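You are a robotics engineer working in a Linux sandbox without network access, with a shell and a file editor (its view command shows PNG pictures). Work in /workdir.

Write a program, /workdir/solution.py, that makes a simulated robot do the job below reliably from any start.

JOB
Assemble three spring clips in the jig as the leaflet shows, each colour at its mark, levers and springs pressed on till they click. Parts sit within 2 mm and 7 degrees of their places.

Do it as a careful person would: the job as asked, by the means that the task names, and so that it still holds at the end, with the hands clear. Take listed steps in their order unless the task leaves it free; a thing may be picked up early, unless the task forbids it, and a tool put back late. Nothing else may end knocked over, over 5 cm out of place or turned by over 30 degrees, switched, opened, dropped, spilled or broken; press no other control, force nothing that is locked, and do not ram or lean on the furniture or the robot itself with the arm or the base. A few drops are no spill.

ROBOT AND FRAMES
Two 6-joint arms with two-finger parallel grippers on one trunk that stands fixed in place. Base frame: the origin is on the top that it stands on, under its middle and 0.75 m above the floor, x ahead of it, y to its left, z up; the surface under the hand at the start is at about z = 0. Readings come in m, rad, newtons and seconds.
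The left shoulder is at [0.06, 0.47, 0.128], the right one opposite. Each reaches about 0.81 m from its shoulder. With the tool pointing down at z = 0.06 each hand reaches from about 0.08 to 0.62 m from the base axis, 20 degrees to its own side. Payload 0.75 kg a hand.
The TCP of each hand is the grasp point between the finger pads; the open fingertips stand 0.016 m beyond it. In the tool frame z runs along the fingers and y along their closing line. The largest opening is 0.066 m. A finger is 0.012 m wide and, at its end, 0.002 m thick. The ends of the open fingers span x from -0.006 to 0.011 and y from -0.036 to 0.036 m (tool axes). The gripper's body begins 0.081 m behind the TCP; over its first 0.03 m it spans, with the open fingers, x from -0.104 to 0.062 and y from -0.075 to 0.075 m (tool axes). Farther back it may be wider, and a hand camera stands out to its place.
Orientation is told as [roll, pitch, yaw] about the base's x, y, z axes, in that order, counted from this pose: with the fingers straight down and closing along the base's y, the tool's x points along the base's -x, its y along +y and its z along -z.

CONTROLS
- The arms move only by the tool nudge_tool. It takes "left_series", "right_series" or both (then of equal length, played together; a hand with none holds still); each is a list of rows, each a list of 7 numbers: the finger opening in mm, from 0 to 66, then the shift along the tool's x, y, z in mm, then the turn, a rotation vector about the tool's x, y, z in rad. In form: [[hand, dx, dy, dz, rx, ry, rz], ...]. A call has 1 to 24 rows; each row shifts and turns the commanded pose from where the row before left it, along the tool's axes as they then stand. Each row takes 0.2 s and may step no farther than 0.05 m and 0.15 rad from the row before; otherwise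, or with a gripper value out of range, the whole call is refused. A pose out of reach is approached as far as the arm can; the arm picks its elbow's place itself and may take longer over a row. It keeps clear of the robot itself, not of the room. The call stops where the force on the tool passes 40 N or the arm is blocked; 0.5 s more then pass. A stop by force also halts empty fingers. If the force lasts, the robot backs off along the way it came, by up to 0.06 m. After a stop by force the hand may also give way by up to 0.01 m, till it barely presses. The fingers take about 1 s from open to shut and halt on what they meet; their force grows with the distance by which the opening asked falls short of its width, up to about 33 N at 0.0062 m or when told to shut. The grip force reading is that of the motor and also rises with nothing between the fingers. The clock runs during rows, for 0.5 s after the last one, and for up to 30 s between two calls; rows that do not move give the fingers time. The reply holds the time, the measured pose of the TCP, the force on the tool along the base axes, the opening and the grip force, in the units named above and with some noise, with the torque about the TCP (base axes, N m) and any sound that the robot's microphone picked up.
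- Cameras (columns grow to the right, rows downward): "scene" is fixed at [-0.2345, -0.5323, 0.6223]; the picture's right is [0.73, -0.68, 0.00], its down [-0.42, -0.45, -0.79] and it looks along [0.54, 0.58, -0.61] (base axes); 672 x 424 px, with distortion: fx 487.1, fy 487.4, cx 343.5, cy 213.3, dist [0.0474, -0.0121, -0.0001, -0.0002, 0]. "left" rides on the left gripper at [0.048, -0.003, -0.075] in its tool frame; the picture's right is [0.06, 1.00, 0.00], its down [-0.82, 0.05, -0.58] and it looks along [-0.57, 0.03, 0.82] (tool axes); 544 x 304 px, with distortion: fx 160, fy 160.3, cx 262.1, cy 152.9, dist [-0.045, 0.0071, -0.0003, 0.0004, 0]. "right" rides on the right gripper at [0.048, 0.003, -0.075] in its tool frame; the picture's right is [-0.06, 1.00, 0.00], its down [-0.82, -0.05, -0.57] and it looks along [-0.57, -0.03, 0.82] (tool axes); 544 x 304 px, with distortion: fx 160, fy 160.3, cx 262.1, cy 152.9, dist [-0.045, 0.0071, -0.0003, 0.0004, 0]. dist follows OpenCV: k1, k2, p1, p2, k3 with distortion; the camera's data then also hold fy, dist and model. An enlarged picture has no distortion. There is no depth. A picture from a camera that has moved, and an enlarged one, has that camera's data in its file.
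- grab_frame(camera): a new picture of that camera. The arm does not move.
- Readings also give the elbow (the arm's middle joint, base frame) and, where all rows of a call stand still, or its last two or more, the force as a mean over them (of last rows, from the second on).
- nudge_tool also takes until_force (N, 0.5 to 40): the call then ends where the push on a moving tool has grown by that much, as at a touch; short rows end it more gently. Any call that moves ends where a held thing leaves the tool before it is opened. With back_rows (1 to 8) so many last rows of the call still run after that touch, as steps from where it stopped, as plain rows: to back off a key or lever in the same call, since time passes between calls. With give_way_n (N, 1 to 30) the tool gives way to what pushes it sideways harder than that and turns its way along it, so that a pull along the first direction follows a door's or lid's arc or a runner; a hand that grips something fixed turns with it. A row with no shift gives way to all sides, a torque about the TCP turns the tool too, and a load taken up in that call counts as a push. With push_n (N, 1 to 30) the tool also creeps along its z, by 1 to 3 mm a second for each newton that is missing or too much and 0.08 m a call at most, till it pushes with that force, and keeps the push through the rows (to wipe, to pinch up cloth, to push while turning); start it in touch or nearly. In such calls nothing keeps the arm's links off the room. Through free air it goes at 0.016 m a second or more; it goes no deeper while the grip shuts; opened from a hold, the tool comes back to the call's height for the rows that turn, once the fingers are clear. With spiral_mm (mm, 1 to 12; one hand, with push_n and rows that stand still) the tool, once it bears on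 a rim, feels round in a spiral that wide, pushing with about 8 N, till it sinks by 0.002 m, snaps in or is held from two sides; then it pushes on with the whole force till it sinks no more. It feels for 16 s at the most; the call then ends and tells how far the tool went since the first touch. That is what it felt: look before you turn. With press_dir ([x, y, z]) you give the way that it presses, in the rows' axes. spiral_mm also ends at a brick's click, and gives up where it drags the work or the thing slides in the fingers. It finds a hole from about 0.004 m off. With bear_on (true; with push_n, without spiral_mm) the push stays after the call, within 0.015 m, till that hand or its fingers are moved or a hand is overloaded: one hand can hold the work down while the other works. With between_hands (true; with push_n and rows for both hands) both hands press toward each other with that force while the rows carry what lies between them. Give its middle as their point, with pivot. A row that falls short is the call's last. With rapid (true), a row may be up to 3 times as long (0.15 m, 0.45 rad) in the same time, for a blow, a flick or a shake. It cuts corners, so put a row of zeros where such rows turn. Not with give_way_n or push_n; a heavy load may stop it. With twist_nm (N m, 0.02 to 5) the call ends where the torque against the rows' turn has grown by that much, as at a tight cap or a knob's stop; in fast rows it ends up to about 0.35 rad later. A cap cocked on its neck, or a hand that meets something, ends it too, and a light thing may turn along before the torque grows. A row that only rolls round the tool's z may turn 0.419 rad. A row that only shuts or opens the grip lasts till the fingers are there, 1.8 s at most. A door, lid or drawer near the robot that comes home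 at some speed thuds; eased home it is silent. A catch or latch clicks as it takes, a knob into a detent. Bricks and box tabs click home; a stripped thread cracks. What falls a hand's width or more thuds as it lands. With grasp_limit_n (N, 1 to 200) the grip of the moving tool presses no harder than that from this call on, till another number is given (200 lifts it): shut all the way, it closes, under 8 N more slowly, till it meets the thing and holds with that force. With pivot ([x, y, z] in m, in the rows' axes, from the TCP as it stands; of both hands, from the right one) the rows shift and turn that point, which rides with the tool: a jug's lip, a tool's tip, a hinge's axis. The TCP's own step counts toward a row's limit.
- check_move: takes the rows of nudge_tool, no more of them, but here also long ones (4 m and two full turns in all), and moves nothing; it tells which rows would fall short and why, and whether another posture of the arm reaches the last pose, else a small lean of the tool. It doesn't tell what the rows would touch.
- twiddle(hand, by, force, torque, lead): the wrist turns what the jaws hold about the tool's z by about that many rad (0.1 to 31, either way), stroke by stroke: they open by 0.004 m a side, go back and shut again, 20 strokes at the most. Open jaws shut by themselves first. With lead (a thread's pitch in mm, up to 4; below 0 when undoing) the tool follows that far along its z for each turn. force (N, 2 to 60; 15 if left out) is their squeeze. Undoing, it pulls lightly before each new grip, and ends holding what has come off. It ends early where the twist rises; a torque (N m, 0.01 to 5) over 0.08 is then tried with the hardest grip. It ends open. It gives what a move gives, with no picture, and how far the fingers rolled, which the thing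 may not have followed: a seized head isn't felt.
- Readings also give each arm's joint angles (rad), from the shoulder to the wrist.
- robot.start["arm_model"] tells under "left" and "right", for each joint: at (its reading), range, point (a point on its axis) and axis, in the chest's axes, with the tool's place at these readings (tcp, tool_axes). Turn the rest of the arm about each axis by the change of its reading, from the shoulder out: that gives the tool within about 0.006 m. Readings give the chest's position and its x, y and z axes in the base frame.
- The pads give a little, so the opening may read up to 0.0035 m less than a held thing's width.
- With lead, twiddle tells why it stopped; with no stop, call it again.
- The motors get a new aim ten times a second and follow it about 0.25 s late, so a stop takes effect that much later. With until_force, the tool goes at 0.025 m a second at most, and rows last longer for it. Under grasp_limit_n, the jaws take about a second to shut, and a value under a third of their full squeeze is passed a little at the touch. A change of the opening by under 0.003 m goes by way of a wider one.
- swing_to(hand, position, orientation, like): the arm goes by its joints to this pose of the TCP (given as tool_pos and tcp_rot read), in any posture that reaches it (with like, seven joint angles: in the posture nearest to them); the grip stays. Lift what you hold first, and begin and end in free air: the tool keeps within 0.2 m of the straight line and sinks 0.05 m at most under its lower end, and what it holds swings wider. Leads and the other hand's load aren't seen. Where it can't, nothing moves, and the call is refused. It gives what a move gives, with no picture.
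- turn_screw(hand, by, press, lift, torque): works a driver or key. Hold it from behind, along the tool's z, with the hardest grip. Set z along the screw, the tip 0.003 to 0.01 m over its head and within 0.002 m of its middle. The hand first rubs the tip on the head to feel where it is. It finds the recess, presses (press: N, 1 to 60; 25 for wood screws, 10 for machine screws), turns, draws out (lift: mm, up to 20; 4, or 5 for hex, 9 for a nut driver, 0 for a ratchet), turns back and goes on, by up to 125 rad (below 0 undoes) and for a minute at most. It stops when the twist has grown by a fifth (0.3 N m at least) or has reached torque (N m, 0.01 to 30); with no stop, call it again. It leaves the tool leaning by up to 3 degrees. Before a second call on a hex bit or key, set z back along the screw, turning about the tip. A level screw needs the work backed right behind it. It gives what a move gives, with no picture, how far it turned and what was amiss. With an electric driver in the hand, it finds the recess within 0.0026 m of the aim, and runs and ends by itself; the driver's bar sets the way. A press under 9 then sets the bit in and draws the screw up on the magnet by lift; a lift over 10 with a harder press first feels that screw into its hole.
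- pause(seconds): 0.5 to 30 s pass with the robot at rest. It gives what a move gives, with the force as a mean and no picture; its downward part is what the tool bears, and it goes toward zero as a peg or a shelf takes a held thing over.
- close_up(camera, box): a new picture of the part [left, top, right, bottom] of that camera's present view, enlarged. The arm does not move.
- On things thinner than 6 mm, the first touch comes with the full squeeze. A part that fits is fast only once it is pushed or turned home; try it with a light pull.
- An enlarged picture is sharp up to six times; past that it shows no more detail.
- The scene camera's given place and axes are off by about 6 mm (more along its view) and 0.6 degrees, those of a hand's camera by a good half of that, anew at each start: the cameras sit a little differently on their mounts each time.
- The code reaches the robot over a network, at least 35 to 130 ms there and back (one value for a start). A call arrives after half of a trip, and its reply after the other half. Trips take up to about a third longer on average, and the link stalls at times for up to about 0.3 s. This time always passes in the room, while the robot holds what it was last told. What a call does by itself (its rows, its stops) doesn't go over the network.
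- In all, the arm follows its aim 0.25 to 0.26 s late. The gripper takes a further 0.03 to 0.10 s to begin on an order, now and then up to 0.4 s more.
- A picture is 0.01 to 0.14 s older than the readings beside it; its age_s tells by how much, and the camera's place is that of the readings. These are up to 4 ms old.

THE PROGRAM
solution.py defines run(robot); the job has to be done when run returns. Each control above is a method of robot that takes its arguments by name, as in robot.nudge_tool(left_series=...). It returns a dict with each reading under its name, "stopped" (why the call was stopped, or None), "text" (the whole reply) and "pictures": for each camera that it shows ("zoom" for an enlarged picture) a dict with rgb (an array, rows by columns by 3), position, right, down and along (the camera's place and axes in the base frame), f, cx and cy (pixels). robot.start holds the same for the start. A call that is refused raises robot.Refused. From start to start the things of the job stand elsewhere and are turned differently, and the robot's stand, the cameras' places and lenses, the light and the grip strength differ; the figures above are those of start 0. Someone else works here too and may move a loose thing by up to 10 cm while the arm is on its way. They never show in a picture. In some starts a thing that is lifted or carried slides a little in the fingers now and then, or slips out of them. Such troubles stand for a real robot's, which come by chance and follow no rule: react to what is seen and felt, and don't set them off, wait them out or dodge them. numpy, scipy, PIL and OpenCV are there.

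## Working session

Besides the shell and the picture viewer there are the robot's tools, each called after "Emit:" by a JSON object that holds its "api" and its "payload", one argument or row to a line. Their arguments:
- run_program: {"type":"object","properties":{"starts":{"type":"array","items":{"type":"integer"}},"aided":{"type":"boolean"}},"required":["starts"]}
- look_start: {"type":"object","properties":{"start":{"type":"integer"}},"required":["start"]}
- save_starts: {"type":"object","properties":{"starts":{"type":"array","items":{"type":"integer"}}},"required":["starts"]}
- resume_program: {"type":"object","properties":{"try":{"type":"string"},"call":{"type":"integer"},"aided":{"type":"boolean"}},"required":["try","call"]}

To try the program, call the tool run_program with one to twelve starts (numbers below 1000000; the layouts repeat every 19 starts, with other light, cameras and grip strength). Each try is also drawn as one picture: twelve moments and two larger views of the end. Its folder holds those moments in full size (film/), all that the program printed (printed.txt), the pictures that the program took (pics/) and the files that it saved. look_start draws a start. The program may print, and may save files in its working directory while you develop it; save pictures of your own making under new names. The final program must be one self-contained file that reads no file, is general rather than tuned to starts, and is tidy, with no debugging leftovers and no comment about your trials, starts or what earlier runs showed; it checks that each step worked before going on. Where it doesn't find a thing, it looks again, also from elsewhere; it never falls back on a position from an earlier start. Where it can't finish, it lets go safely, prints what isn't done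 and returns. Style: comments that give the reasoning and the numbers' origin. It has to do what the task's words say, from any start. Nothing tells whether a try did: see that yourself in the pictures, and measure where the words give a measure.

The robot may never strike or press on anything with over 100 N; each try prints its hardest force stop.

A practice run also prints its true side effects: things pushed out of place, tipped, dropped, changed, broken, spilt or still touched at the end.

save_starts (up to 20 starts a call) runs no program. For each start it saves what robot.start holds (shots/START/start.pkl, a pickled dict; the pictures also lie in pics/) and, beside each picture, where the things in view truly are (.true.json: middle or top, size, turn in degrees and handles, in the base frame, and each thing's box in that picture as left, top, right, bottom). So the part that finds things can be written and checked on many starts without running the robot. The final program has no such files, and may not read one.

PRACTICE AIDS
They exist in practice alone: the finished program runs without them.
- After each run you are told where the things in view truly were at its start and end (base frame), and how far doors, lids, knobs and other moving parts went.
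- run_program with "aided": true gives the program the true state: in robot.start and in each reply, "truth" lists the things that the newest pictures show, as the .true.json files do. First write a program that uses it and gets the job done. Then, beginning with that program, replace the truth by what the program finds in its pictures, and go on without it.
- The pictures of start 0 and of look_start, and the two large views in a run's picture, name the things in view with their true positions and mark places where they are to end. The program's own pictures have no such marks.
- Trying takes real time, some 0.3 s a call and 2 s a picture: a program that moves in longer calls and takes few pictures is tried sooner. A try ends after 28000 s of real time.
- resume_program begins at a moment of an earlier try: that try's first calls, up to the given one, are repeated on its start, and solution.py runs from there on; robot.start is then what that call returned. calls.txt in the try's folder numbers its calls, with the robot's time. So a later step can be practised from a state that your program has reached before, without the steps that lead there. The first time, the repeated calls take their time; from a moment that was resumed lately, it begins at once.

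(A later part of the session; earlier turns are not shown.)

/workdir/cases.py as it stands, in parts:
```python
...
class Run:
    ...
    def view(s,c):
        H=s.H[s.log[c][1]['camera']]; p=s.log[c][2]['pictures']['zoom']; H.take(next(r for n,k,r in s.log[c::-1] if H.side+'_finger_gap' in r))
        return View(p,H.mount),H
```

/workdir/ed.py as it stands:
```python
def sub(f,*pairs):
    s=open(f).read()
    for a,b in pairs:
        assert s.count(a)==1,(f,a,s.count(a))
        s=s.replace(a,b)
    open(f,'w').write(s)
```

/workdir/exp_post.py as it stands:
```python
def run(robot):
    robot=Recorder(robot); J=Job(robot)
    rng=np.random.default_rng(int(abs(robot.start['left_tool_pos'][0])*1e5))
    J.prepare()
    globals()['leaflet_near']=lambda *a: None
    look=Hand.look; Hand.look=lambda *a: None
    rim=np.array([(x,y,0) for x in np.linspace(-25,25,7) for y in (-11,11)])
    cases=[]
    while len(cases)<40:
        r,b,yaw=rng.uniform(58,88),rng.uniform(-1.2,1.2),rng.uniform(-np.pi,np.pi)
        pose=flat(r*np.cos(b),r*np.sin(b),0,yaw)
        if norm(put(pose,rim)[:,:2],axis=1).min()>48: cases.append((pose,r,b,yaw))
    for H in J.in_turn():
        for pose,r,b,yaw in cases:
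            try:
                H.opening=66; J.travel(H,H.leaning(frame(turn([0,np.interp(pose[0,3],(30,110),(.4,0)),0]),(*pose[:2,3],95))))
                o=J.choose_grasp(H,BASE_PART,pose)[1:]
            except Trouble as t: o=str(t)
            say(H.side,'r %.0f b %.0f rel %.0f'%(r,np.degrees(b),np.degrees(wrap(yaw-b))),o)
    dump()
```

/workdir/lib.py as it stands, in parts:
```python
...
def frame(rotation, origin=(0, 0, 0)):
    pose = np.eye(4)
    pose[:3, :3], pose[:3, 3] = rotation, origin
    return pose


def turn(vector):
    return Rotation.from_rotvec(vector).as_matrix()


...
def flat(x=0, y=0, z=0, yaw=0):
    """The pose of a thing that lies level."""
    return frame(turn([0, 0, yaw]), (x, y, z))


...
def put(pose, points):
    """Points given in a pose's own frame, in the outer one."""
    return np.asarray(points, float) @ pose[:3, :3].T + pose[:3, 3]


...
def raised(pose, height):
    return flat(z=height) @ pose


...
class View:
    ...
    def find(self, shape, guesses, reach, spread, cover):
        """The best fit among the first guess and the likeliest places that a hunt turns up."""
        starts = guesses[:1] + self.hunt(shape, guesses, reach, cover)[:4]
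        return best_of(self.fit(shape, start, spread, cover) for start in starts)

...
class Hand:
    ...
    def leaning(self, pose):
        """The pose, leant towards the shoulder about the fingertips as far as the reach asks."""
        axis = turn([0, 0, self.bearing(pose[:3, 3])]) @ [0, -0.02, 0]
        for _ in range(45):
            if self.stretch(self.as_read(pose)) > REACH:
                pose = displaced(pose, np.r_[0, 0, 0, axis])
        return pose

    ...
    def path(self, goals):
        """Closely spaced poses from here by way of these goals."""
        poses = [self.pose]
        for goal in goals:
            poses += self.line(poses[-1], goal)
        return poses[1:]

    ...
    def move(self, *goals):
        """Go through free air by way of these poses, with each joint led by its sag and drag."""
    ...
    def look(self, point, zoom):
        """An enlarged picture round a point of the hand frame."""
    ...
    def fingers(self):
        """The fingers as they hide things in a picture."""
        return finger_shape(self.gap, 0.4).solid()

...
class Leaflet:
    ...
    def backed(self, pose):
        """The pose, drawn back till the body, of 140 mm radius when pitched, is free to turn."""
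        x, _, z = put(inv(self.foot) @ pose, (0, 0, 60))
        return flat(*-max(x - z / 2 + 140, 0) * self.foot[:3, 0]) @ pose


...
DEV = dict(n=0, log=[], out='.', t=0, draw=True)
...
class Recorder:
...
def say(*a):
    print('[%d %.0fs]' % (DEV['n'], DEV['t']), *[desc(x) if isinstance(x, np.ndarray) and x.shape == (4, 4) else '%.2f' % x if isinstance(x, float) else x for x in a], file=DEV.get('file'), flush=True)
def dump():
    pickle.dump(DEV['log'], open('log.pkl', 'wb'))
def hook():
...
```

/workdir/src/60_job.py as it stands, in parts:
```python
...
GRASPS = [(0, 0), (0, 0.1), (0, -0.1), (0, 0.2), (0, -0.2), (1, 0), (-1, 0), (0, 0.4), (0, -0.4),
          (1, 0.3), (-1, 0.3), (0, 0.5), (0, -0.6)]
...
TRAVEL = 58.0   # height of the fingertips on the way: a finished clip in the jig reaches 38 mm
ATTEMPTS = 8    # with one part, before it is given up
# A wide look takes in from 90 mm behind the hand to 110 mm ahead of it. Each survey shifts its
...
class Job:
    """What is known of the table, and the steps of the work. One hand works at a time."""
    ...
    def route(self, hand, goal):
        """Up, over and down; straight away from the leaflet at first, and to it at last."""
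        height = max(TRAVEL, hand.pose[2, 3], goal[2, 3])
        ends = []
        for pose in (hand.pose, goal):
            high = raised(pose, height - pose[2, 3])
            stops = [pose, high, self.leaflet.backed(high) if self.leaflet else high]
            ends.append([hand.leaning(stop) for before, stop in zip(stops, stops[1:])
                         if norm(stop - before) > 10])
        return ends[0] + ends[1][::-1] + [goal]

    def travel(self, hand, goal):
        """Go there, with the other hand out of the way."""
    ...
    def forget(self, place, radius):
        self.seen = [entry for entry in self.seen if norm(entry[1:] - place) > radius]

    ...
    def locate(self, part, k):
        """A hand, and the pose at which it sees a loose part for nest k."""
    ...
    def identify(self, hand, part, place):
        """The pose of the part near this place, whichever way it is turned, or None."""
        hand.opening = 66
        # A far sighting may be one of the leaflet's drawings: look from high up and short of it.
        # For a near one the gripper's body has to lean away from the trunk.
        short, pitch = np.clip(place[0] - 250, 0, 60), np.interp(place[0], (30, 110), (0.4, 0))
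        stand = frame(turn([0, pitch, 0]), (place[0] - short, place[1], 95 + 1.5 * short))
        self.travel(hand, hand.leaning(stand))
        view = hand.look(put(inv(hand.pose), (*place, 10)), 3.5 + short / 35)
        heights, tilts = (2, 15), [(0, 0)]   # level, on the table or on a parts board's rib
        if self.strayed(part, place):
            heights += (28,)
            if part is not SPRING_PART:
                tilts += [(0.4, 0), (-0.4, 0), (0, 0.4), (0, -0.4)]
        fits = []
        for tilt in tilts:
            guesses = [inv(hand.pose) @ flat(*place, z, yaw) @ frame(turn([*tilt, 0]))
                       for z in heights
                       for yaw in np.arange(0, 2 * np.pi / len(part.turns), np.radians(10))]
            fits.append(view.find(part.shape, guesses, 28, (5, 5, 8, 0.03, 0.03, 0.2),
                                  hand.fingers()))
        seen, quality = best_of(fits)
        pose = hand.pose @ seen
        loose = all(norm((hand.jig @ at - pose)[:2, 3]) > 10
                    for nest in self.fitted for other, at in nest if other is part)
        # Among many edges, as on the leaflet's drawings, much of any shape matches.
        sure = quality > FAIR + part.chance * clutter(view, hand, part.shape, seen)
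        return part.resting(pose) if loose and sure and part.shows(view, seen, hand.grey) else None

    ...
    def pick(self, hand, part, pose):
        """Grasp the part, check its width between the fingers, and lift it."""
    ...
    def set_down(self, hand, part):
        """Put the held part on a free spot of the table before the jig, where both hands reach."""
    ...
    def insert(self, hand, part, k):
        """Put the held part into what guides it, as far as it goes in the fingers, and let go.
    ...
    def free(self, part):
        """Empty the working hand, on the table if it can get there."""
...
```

View /workdir/v/post2.png

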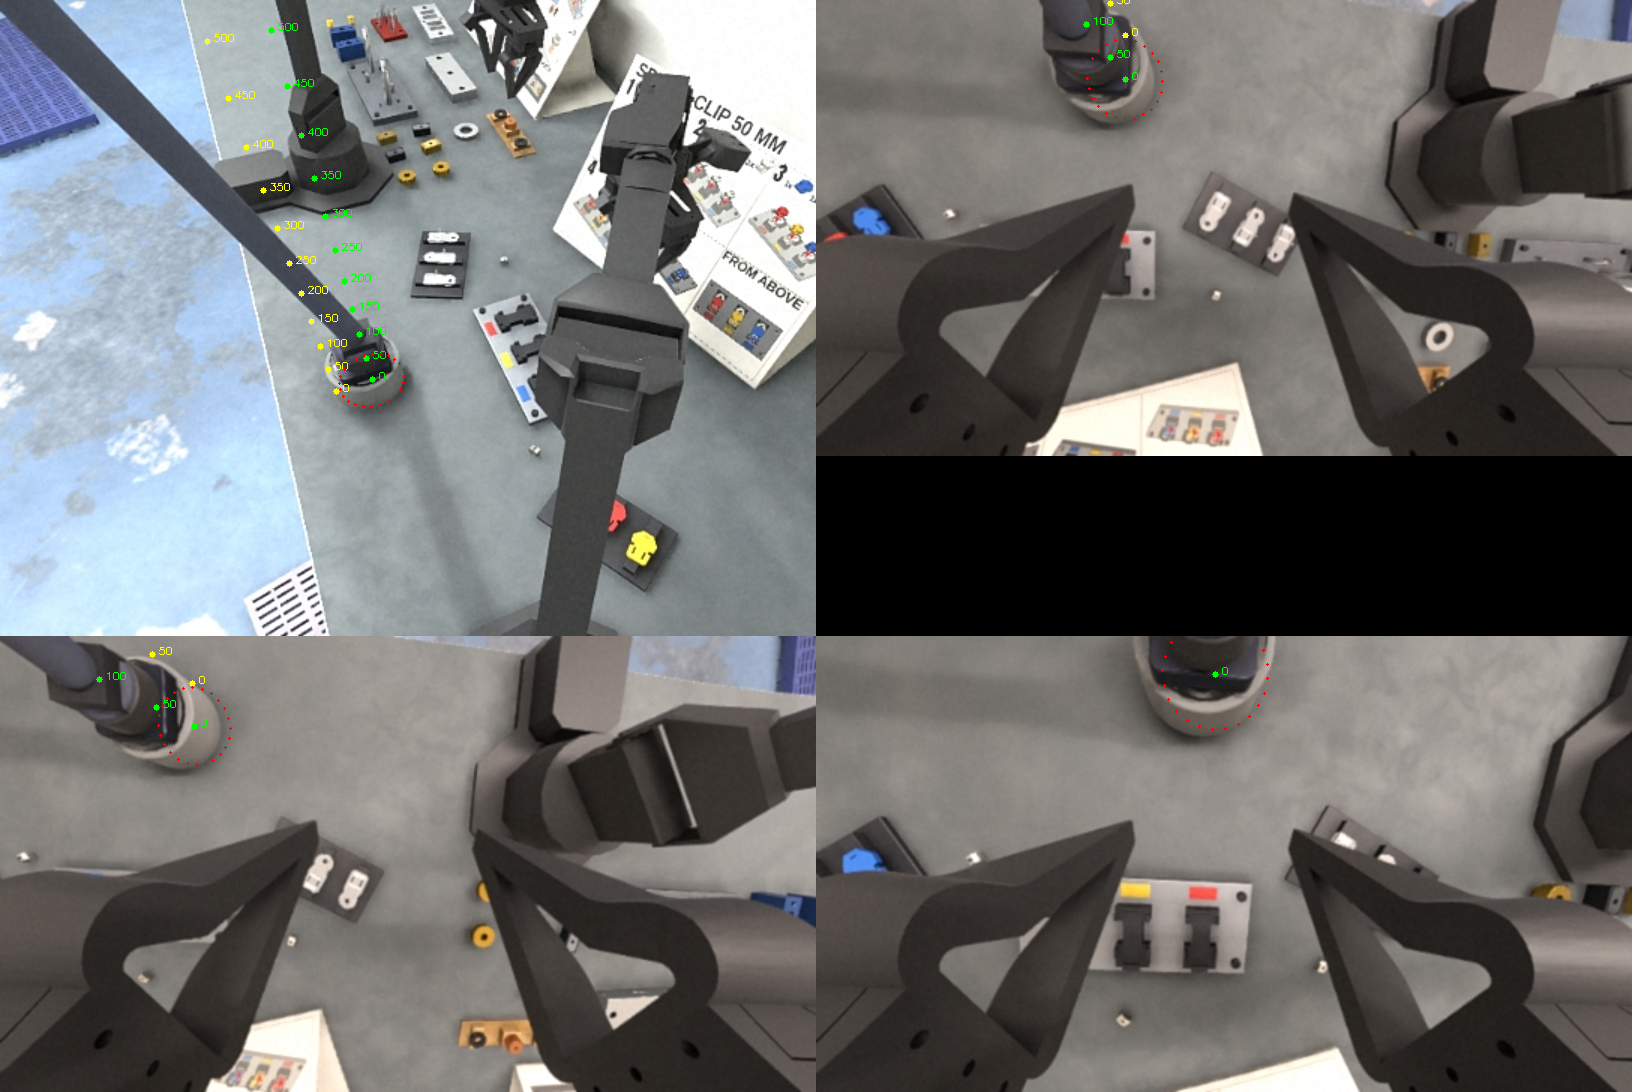

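```bash
cd /workdir; cat > /tmp/e7.py <<'EOF'
import sys; sys.path.insert(0,'/workdir')
import ed
ed.sub('src/60_job.py',
("""        # For a near one the gripper's body has to lean away from the trunk.
        short, pitch = np.clip(place[0] - 250, 0, 60), np.interp(place[0], (30, 110), (0.4, 0))
        stand = frame(turn([0, pitch, 0]), (place[0] - short, place[1], 95 + 1.5 * short))
        self.travel(hand, hand.leaning(stand))
""","""        # At one beside the trunk, look back from before it, with the camera 200 mm up.
        short, beyond = np.clip(place[0] - 250, 0, 60), max(FRONT - place[0], 0)
        stand = (place[0] - short + beyond, place[1], 95 + 1.5 * short)
        self.travel(hand, hand.leaning(frame(turn([0, beyond / 200, 0]), stand)))
"""),
("""ATTEMPTS = 8 ""","""FRONT = 110.0   # from this x on they pass the trunk, whose foot has a radius of 45 mm
ATTEMPTS = 8 """),
('''        """Up, over and down; straight away from the leaflet at first, and to it at last."""''',
 '''        """Up, over and down; straight away from the leaflet or trunk first, and to them last."""'''),
("""            stops = [pose, high, self.leaflet.backed(high) if self.leaflet else high]
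""","""            free = self.leaflet.backed(high) if self.leaflet else high
            stops = [pose, high, flat(x=max(FRONT - free[0, 3], 0)) @ free]
"""))
EOF
python3 /tmp/e7.py; awk 'length>100{print FILENAME": "FNR}' src/*.py
cat > exp_skew.py <<'EOF'
# practice only: every part goes by way of the table, and is taken from there with a skewed grasp
run0=run
def run(robot):
    robot=Recorder(robot); hook()
    rng=np.random.default_rng(int(abs(robot.start['left_tool_pos'][0])*1e5))
    ALL=list(GRASPS); fetch0=Job.fetch
    def fetch(self,part,k):
        if not self.troubles and k==2:
            hand,pose=self.locate(part,k); self.pick(hand,part,pose); self.set_down(hand,part)
            for _ in range(2):
                place=np.array(self.seen[-1][1:]); self.forget(place,20)
                pose=self.identify(hand,part,place)
                GRASPS[:]=[ALL[13+i] for i in rng.permutation(8)]
                try: self.pick(hand,part,pose)
                finally: GRASPS[:]=ALL
                hand.move(raised(hand.pose,10))
                was=hand.held; view=hand.look(put(hand.held,(0,0,0)),3)
                say('SKEW',part.name,was,view.find(part.shape,[was@flat(yaw=a) for a in (0,-.3,.3)],6,(2,2,2,.05,.05,.2),hand.fingers())[0])
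                self.set_down(hand,part)
        return fetch0(self,part,k)
    Job.fetch=fetch
    try: run0(robot)
    except Exception as e:
        import traceback; traceback.print_exc(file=DEV['file']); say('FAILED',e); print('FAILED',e)
    finally: dump()
EOF
./build.sh exp_skew.py
```

```text
(no output)
```

Emit:
{"api": "run_program", "payload": {
  "starts": [203,207,208,210],
  "aided": true
}}

```text
start 203: the program ran to its end; ended at 1482 s after 965 calls; force stops 0; side effects: none; picture: runs/040_start203/film.png
truly, at the start (base frame, m): large clip base middle [0.368, 0.296, 0.021], turned -13.0 degrees; large clip base middle [0.354, 0.251, 0.021], turned 162.0 degrees; large clip base middle [0.347, 0.202, 0.021], turned -17.0 degrees; red clip lever middle [0.309, -0.198, 0.017], turned 23.0 degrees; large clip spring middle [0.373, 0.007, 0.006], turned -98.0 degrees; yellow clip lever middle [0.318, -0.247, 0.017], turned 29.0 degrees; large clip spring middle [0.435, 0.003, 0.006], turned 33.0 degrees; blue clip lever middle [0.279, -0.159, 0.017], turned -152.0 degrees; large clip spring middle [0.394, -0.245, 0.006], turned 178.0 degrees; ribbed parts board middle [0.302, -0.202, 0.008], turned -64.0 degrees; ribbed parts board middle [0.357, 0.25, 0.008], turned -105.0 degrees; leaflet middle [0.602, 0.062, 0.133], turned -87.0 degrees; brass thumb nut middle [0.295, 0.5, 0.009], turned 90.0 degrees; brass thumb nut middle [0.23, 0.5, 0.009], turned 90.0 degrees
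truly, at the end (base frame, m): large clip base middle [0.281, 0.051, 0.026], turned 0.0 degrees; large clip base middle [0.281, 0.113, 0.026], turned 0.0 degrees; large clip base middle [0.281, -0.012, 0.026], turned 0.0 degrees; red clip lever middle [0.276, 0.113, 0.027], turned 0.0 degrees; large clip spring middle [0.268, 0.113, 0.026], turned 1.0 degrees; yellow clip lever middle [0.277, 0.051, 0.027], turned 0.0 degrees; large clip spring middle [0.268, 0.051, 0.026], turned 180.0 degrees; blue clip lever middle [0.277, -0.012, 0.027], turned 0.0 degrees; large clip spring middle [0.268, -0.012, 0.026], turned -1.0 degrees; ribbed parts board middle [0.302, -0.202, 0.008], turned -64.0 degrees; ribbed parts board middle [0.357, 0.25, 0.008], turned -105.0 degrees; brass thumb nut middle [0.23, 0.5, 0.009], turned 90.0 degrees; brass thumb nut middle [0.295, 0.5, 0.009], turned 90.0 degrees; black core insert middle [0.23, 0.575, 0.008], turned -87.0 degrees; brass core insert middle [0.3, 0.575, 0.008], turned -80.0 degrees; thick black washer middle [0.46, 0.513, 0.016], turned -90.0 degrees
All three clips are assembled.

start 207: the program ran to its end; ended at 1133 s after 799 calls; force stops 0; side effects: none; picture: runs/040_start207/film.png
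truly, at the start (base frame, m): large clip base middle [0.3, 0.256, 0.021], turned -19.0 degrees; large clip base middle [0.282, 0.211, 0.021], turned 156.0 degrees; large clip base middle [0.27, 0.164, 0.021], turned -23.0 degrees; red clip lever middle [0.25, -0.294, 0.017], turned 35.0 degrees; large clip spring middle [0.377, 0.186, 0.006], turned 147.0 degrees; yellow clip lever middle [0.27, -0.34, 0.017], turned 41.0 degrees; large clip spring middle [0.29, -0.184, 0.006], turned 81.0 degrees; blue clip lever middle [0.213, -0.262, 0.017], turned -140.0 degrees; large clip spring middle [0.365, -0.224, 0.006], turned -92.0 degrees; leaflet middle [0.54, -0.15, 0.133], turned -90.0 degrees; ribbed parts board middle [0.284, 0.21, 0.008], turned -111.0 degrees; ribbed parts board middle [0.244, -0.299, 0.008], turned -52.0 degrees; brass thumb nut middle [0.295, 0.4, 0.009], turned 90.0 degrees; brass thumb nut middle [0.23, 0.4, 0.009], turned 90.0 degrees; thick black washer middle [0.46, 0.413, 0.016], turned -90.0 degrees; brass core insert middle [0.3, 0.475, 0.008], turned -80.0 degrees
truly, at the end (base frame, m): large clip base middle [0.281, -0.05, 0.026], turned 0.0 degrees; large clip base middle [0.281, 0.013, 0.026], turned 0.0 degrees; large clip base middle [0.281, -0.112, 0.026], turned 0.0 degrees; red clip lever middle [0.277, 0.013, 0.027], turned 0.0 degrees; large clip spring middle [0.268, 0.013, 0.026], turned 1.0 degrees; yellow clip lever middle [0.277, -0.05, 0.027], turned 0.0 degrees; large clip spring middle [0.268, -0.05, 0.026], turned 0.0 degrees; blue clip lever middle [0.277, -0.112, 0.027], turned 0.0 degrees; large clip spring middle [0.268, -0.112, 0.026], turned -1.0 degrees; ribbed parts board middle [0.244, -0.299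, 0.008], turned -52.0 degrees; ribbed parts board middle [0.284, 0.21, 0.008], turned -111.0 degrees; brass thumb nut middle [0.23, 0.4, 0.009], turned 90.0 degrees; brass thumb nut middle [0.295, 0.4, 0.009], turned 90.0 degrees; black core insert middle [0.23, 0.475, 0.008], turned -87.0 degrees; brass core insert middle [0.3, 0.475, 0.008], turned -80.0 degrees; brass core insert middle [0.23, 0.535, 0.008], turned -85.0 degrees
All three clips are assembled.

start 208: the program ran to its end; ended at 937 s after 695 calls; force stops 0; side effects: none; picture: runs/040_start208/film.png
truly, at the start (base frame, m): large clip base middle [0.321, 0.198, 0.021], turned 10.0 degrees; large clip base middle [0.327, 0.15, 0.021], turned -175.0 degrees; large clip base middle [0.339, 0.103, 0.021], turned 6.0 degrees; red clip lever middle [0.187, -0.271, 0.017], turned -14.0 degrees; large clip spring middle [0.185, 0.315, 0.006], turned 73.0 degrees; yellow clip lever middle [0.165, -0.316, 0.017], turned -8.0 degrees; large clip spring middle [0.386, -0.049, 0.006], turned 135.0 degrees; blue clip lever middle [0.187, -0.222, 0.017], turned 171.0 degrees; large clip spring middle [0.367, -0.099, 0.006], turned -98.0 degrees; leaflet middle [0.53, -0.071, 0.133], turned -93.0 degrees; ribbed parts board middle [0.329, 0.15, 0.008], turned -82.0 degrees; ribbed parts board middle [0.179, -0.27, 0.008], turned -101.0 degrees; brass thumb nut middle [0.245, 0.45, 0.009], turned 90.0 degrees; brass thumb nut middle [0.18, 0.45, 0.009], turned 90.0 degrees; thick black washer middle [0.41, 0.463, 0.016], turned -90.0 degrees; brass core insert middle [0.25, 0.525, 0.008], turned -80.0 degrees
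truly, at the end (base frame, m): large clip base middle [0.231, 0.062, 0.026], turned 0.0 degrees; large clip base middle [0.231, 0.0, 0.026], turned 0.0 degrees; large clip base middle [0.231, -0.063, 0.026], turned 0.0 degrees; red clip lever middle [0.227, 0.063, 0.027], turned 0.0 degrees; large clip spring middle [0.218, 0.0, 0.026], turned -1.0 degrees; yellow clip lever middle [0.227, 0.0, 0.027], turned 0.0 degrees; large clip spring middle [0.218, -0.062, 0.026], turned 0.0 degrees; blue clip lever middle [0.227, -0.063, 0.027], turned 0.0 degrees; large clip spring middle [0.218, 0.062, 0.026], turned -2.0 degrees; ribbed parts board middle [0.179, -0.27, 0.008], turned -101.0 degrees; brass thumb nut middle [0.18, 0.45, 0.009], turned 90.0 degrees; ribbed parts board middle [0.329, 0.15, 0.008], turned -82.0 degrees; brass thumb nut middle [0.245, 0.45, 0.009], turned 90.0 degrees; black core insert middle [0.18, 0.525, 0.008], turned -87.0 degrees; brass core insert middle [0.25, 0.525, 0.008], turned -80.0 degrees; steel locating ring middle [0.33, 0.55, 0.005], turned -90.0 degrees
All three clips are assembled.

start 210: the program ran to its end; ended at 912 s after 675 calls; force stops 0; side effects: none; picture: runs/040_start210/film.png
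truly, at the start (base frame, m): large clip base middle [0.201, 0.248, 0.021], turned 16.0 degrees; large clip base middle [0.212, 0.202, 0.021], turned -169.0 degrees; large clip base middle [0.23, 0.156, 0.021], turned 12.0 degrees; red clip lever middle [0.272, -0.264, 0.017], turned 32.0 degrees; large clip spring middle [0.355, 0.044, 0.006], turned 27.0 degrees; yellow clip lever middle [0.288, -0.311, 0.017], turned 38.0 degrees; large clip spring middle [0.401, -0.092, 0.006], turned -46.0 degrees; blue clip lever middle [0.236, -0.231, 0.017], turned -143.0 degrees; large clip spring middle [0.385, -0.288, 0.006], turned 24.0 degrees; ribbed parts board middle [0.214, 0.202, 0.008], turned -76.0 degrees; ribbed parts board middle [0.265, -0.269, 0.008], turned -55.0 degrees; leaflet middle [0.593, 0.027, 0.133], turned -90.0 degrees; brass thumb nut middle [0.295, 0.4, 0.009], turned 90.0 degrees; brass thumb nut middle [0.23, 0.4, 0.009], turned 90.0 degrees; thick black washer middle [0.46, 0.413, 0.016], turned -90.0 degrees; brass core insert middle [0.3, 0.475, 0.008], turned -80.0 degrees
truly, at the end (base frame, m): large clip base middle [0.281, 0.012, 0.026], turned 0.0 degrees; large clip base middle [0.281, -0.051, 0.026], turned 0.0 degrees; large clip base middle [0.281, -0.113, 0.026], turned 0.0 degrees; red clip lever middle [0.277, 0.012, 0.027], turned 0.0 degrees; large clip spring middle [0.268, 0.012, 0.026], turned -180.0 degrees; yellow clip lever middle [0.277, -0.051, 0.027], turned 0.0 degrees; large clip spring middle [0.268, -0.112, 0.026], turned -180.0 degrees; blue clip lever middle [0.277, -0.113, 0.027], turned 0.0 degrees; large clip spring middle [0.268, -0.05, 0.026], turned 180.0 degrees; ribbed parts board middle [0.265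, -0.269, 0.008], turned -55.0 degrees; ribbed parts board middle [0.214, 0.202, 0.008], turned -76.0 degrees; brass thumb nut middle [0.23, 0.4, 0.009], turned 90.0 degrees; brass thumb nut middle [0.295, 0.4, 0.009], turned 90.0 degrees; black core insert middle [0.23, 0.475, 0.008], turned -87.0 degrees; brass core insert middle [0.3, 0.475, 0.008], turned -80.0 degrees; brass core insert middle [0.23, 0.535, 0.008], turned -85.0 degrees
All three clips are assembled.
```

```bash
cd /workdir; grep -hE "SKEW|TROUBLE|STOPPED|FAILED|grasp [^0]|grasp 0[^ ]|grasp 0 [^0]|Error" runs/040*/say.txt | cut -c1-170
```

```text
[104 139s] grasp 0.25 -0.40
[247 454s] TROUBLE the hand does not get to the base
[471 778s] grasp 0.75 0.40
[488 798s] TROUBLE a finger has landed on something beside the blue lever
[507 822s] TROUBLE the blue lever is no longer where it was
[716 1106s] grasp -1.25 0.40
[744 1151s] SKEW spring (2.55 0.00 -4.66 | -23.1 0.0 90.0) (0.34 -0.06 -5.49 | -23.1 0.6 90.8)
[758 1177s] grasp 1.25 0.40
[801 1246s] TROUBLE the hand does not get to the spring
[895 1384s] TROUBLE the yellow lever no longer sits in its nest
[89 120s] grasp 0.25 0.40
[108 142s] TROUBLE a finger has landed on something beside the base
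[298 401s] grasp 1.25 0.40
[443 672s] TROUBLE the hand does not get to the blue lever
[637 938s] grasp 0.25 -0.40
[654 954s] SKEW spring (-1.32 0.00 -4.64 | 0.0 22.6 0.0) (-1.53 0.01 -4.15 | -8.3 21.6 -22.5)
[666 967s] grasp -0.75 0.40
[685 992s] SKEW spring (1.73 0.00 -5.07 | -22.5 0.0 90.0) (3.70 0.02 -4.53 | -22.7 -0.6 88.8)
[87 105s] grasp -0.75 0.40
[97 117s] TROUBLE a finger has landed on something beside the base
[300 401s] grasp -1.25 0.40
[347 487s] TROUBLE a finger has landed on something beside the blue lever
[541 728s] grasp 0.75 0.40
[555 745s] SKEW spring (1.62 0.00 -6.46 | 22.5 0.0 -90.0) (-0.74 -0.01 -6.89 | 22.6 -1.1 -87.9)
[567 759s] grasp 0.75 0.40
[582 779s] SKEW spring (2.49 0.00 -4.98 | 22.8 -0.0 -90.0) (4.12 0.13 -4.50 | 22.8 -0.5 -88.4)
[93 120s] grasp -1.25 0.40
[110 141s] TROUBLE a finger has landed on something beside the base
[306 408s] grasp 0.75 0.40
[350 490s] TROUBLE a finger has landed on something beside the blue lever
[524 716s] grasp -0.75 0.40
[539 732s] SKEW spring (2.52 0.00 -5.18 | -22.5 0.0 90.0) (0.20 -0.01 -5.65 | -22.3 0.1 90.1)
[551 746s] grasp 0.25 -0.40
[563 758s] SKEW spring (-0.89 0.00 -4.45 | 0.0 22.2 0.0) (-0.55 -0.03 -4.19 | -7.9 20.8 -22.1)
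```

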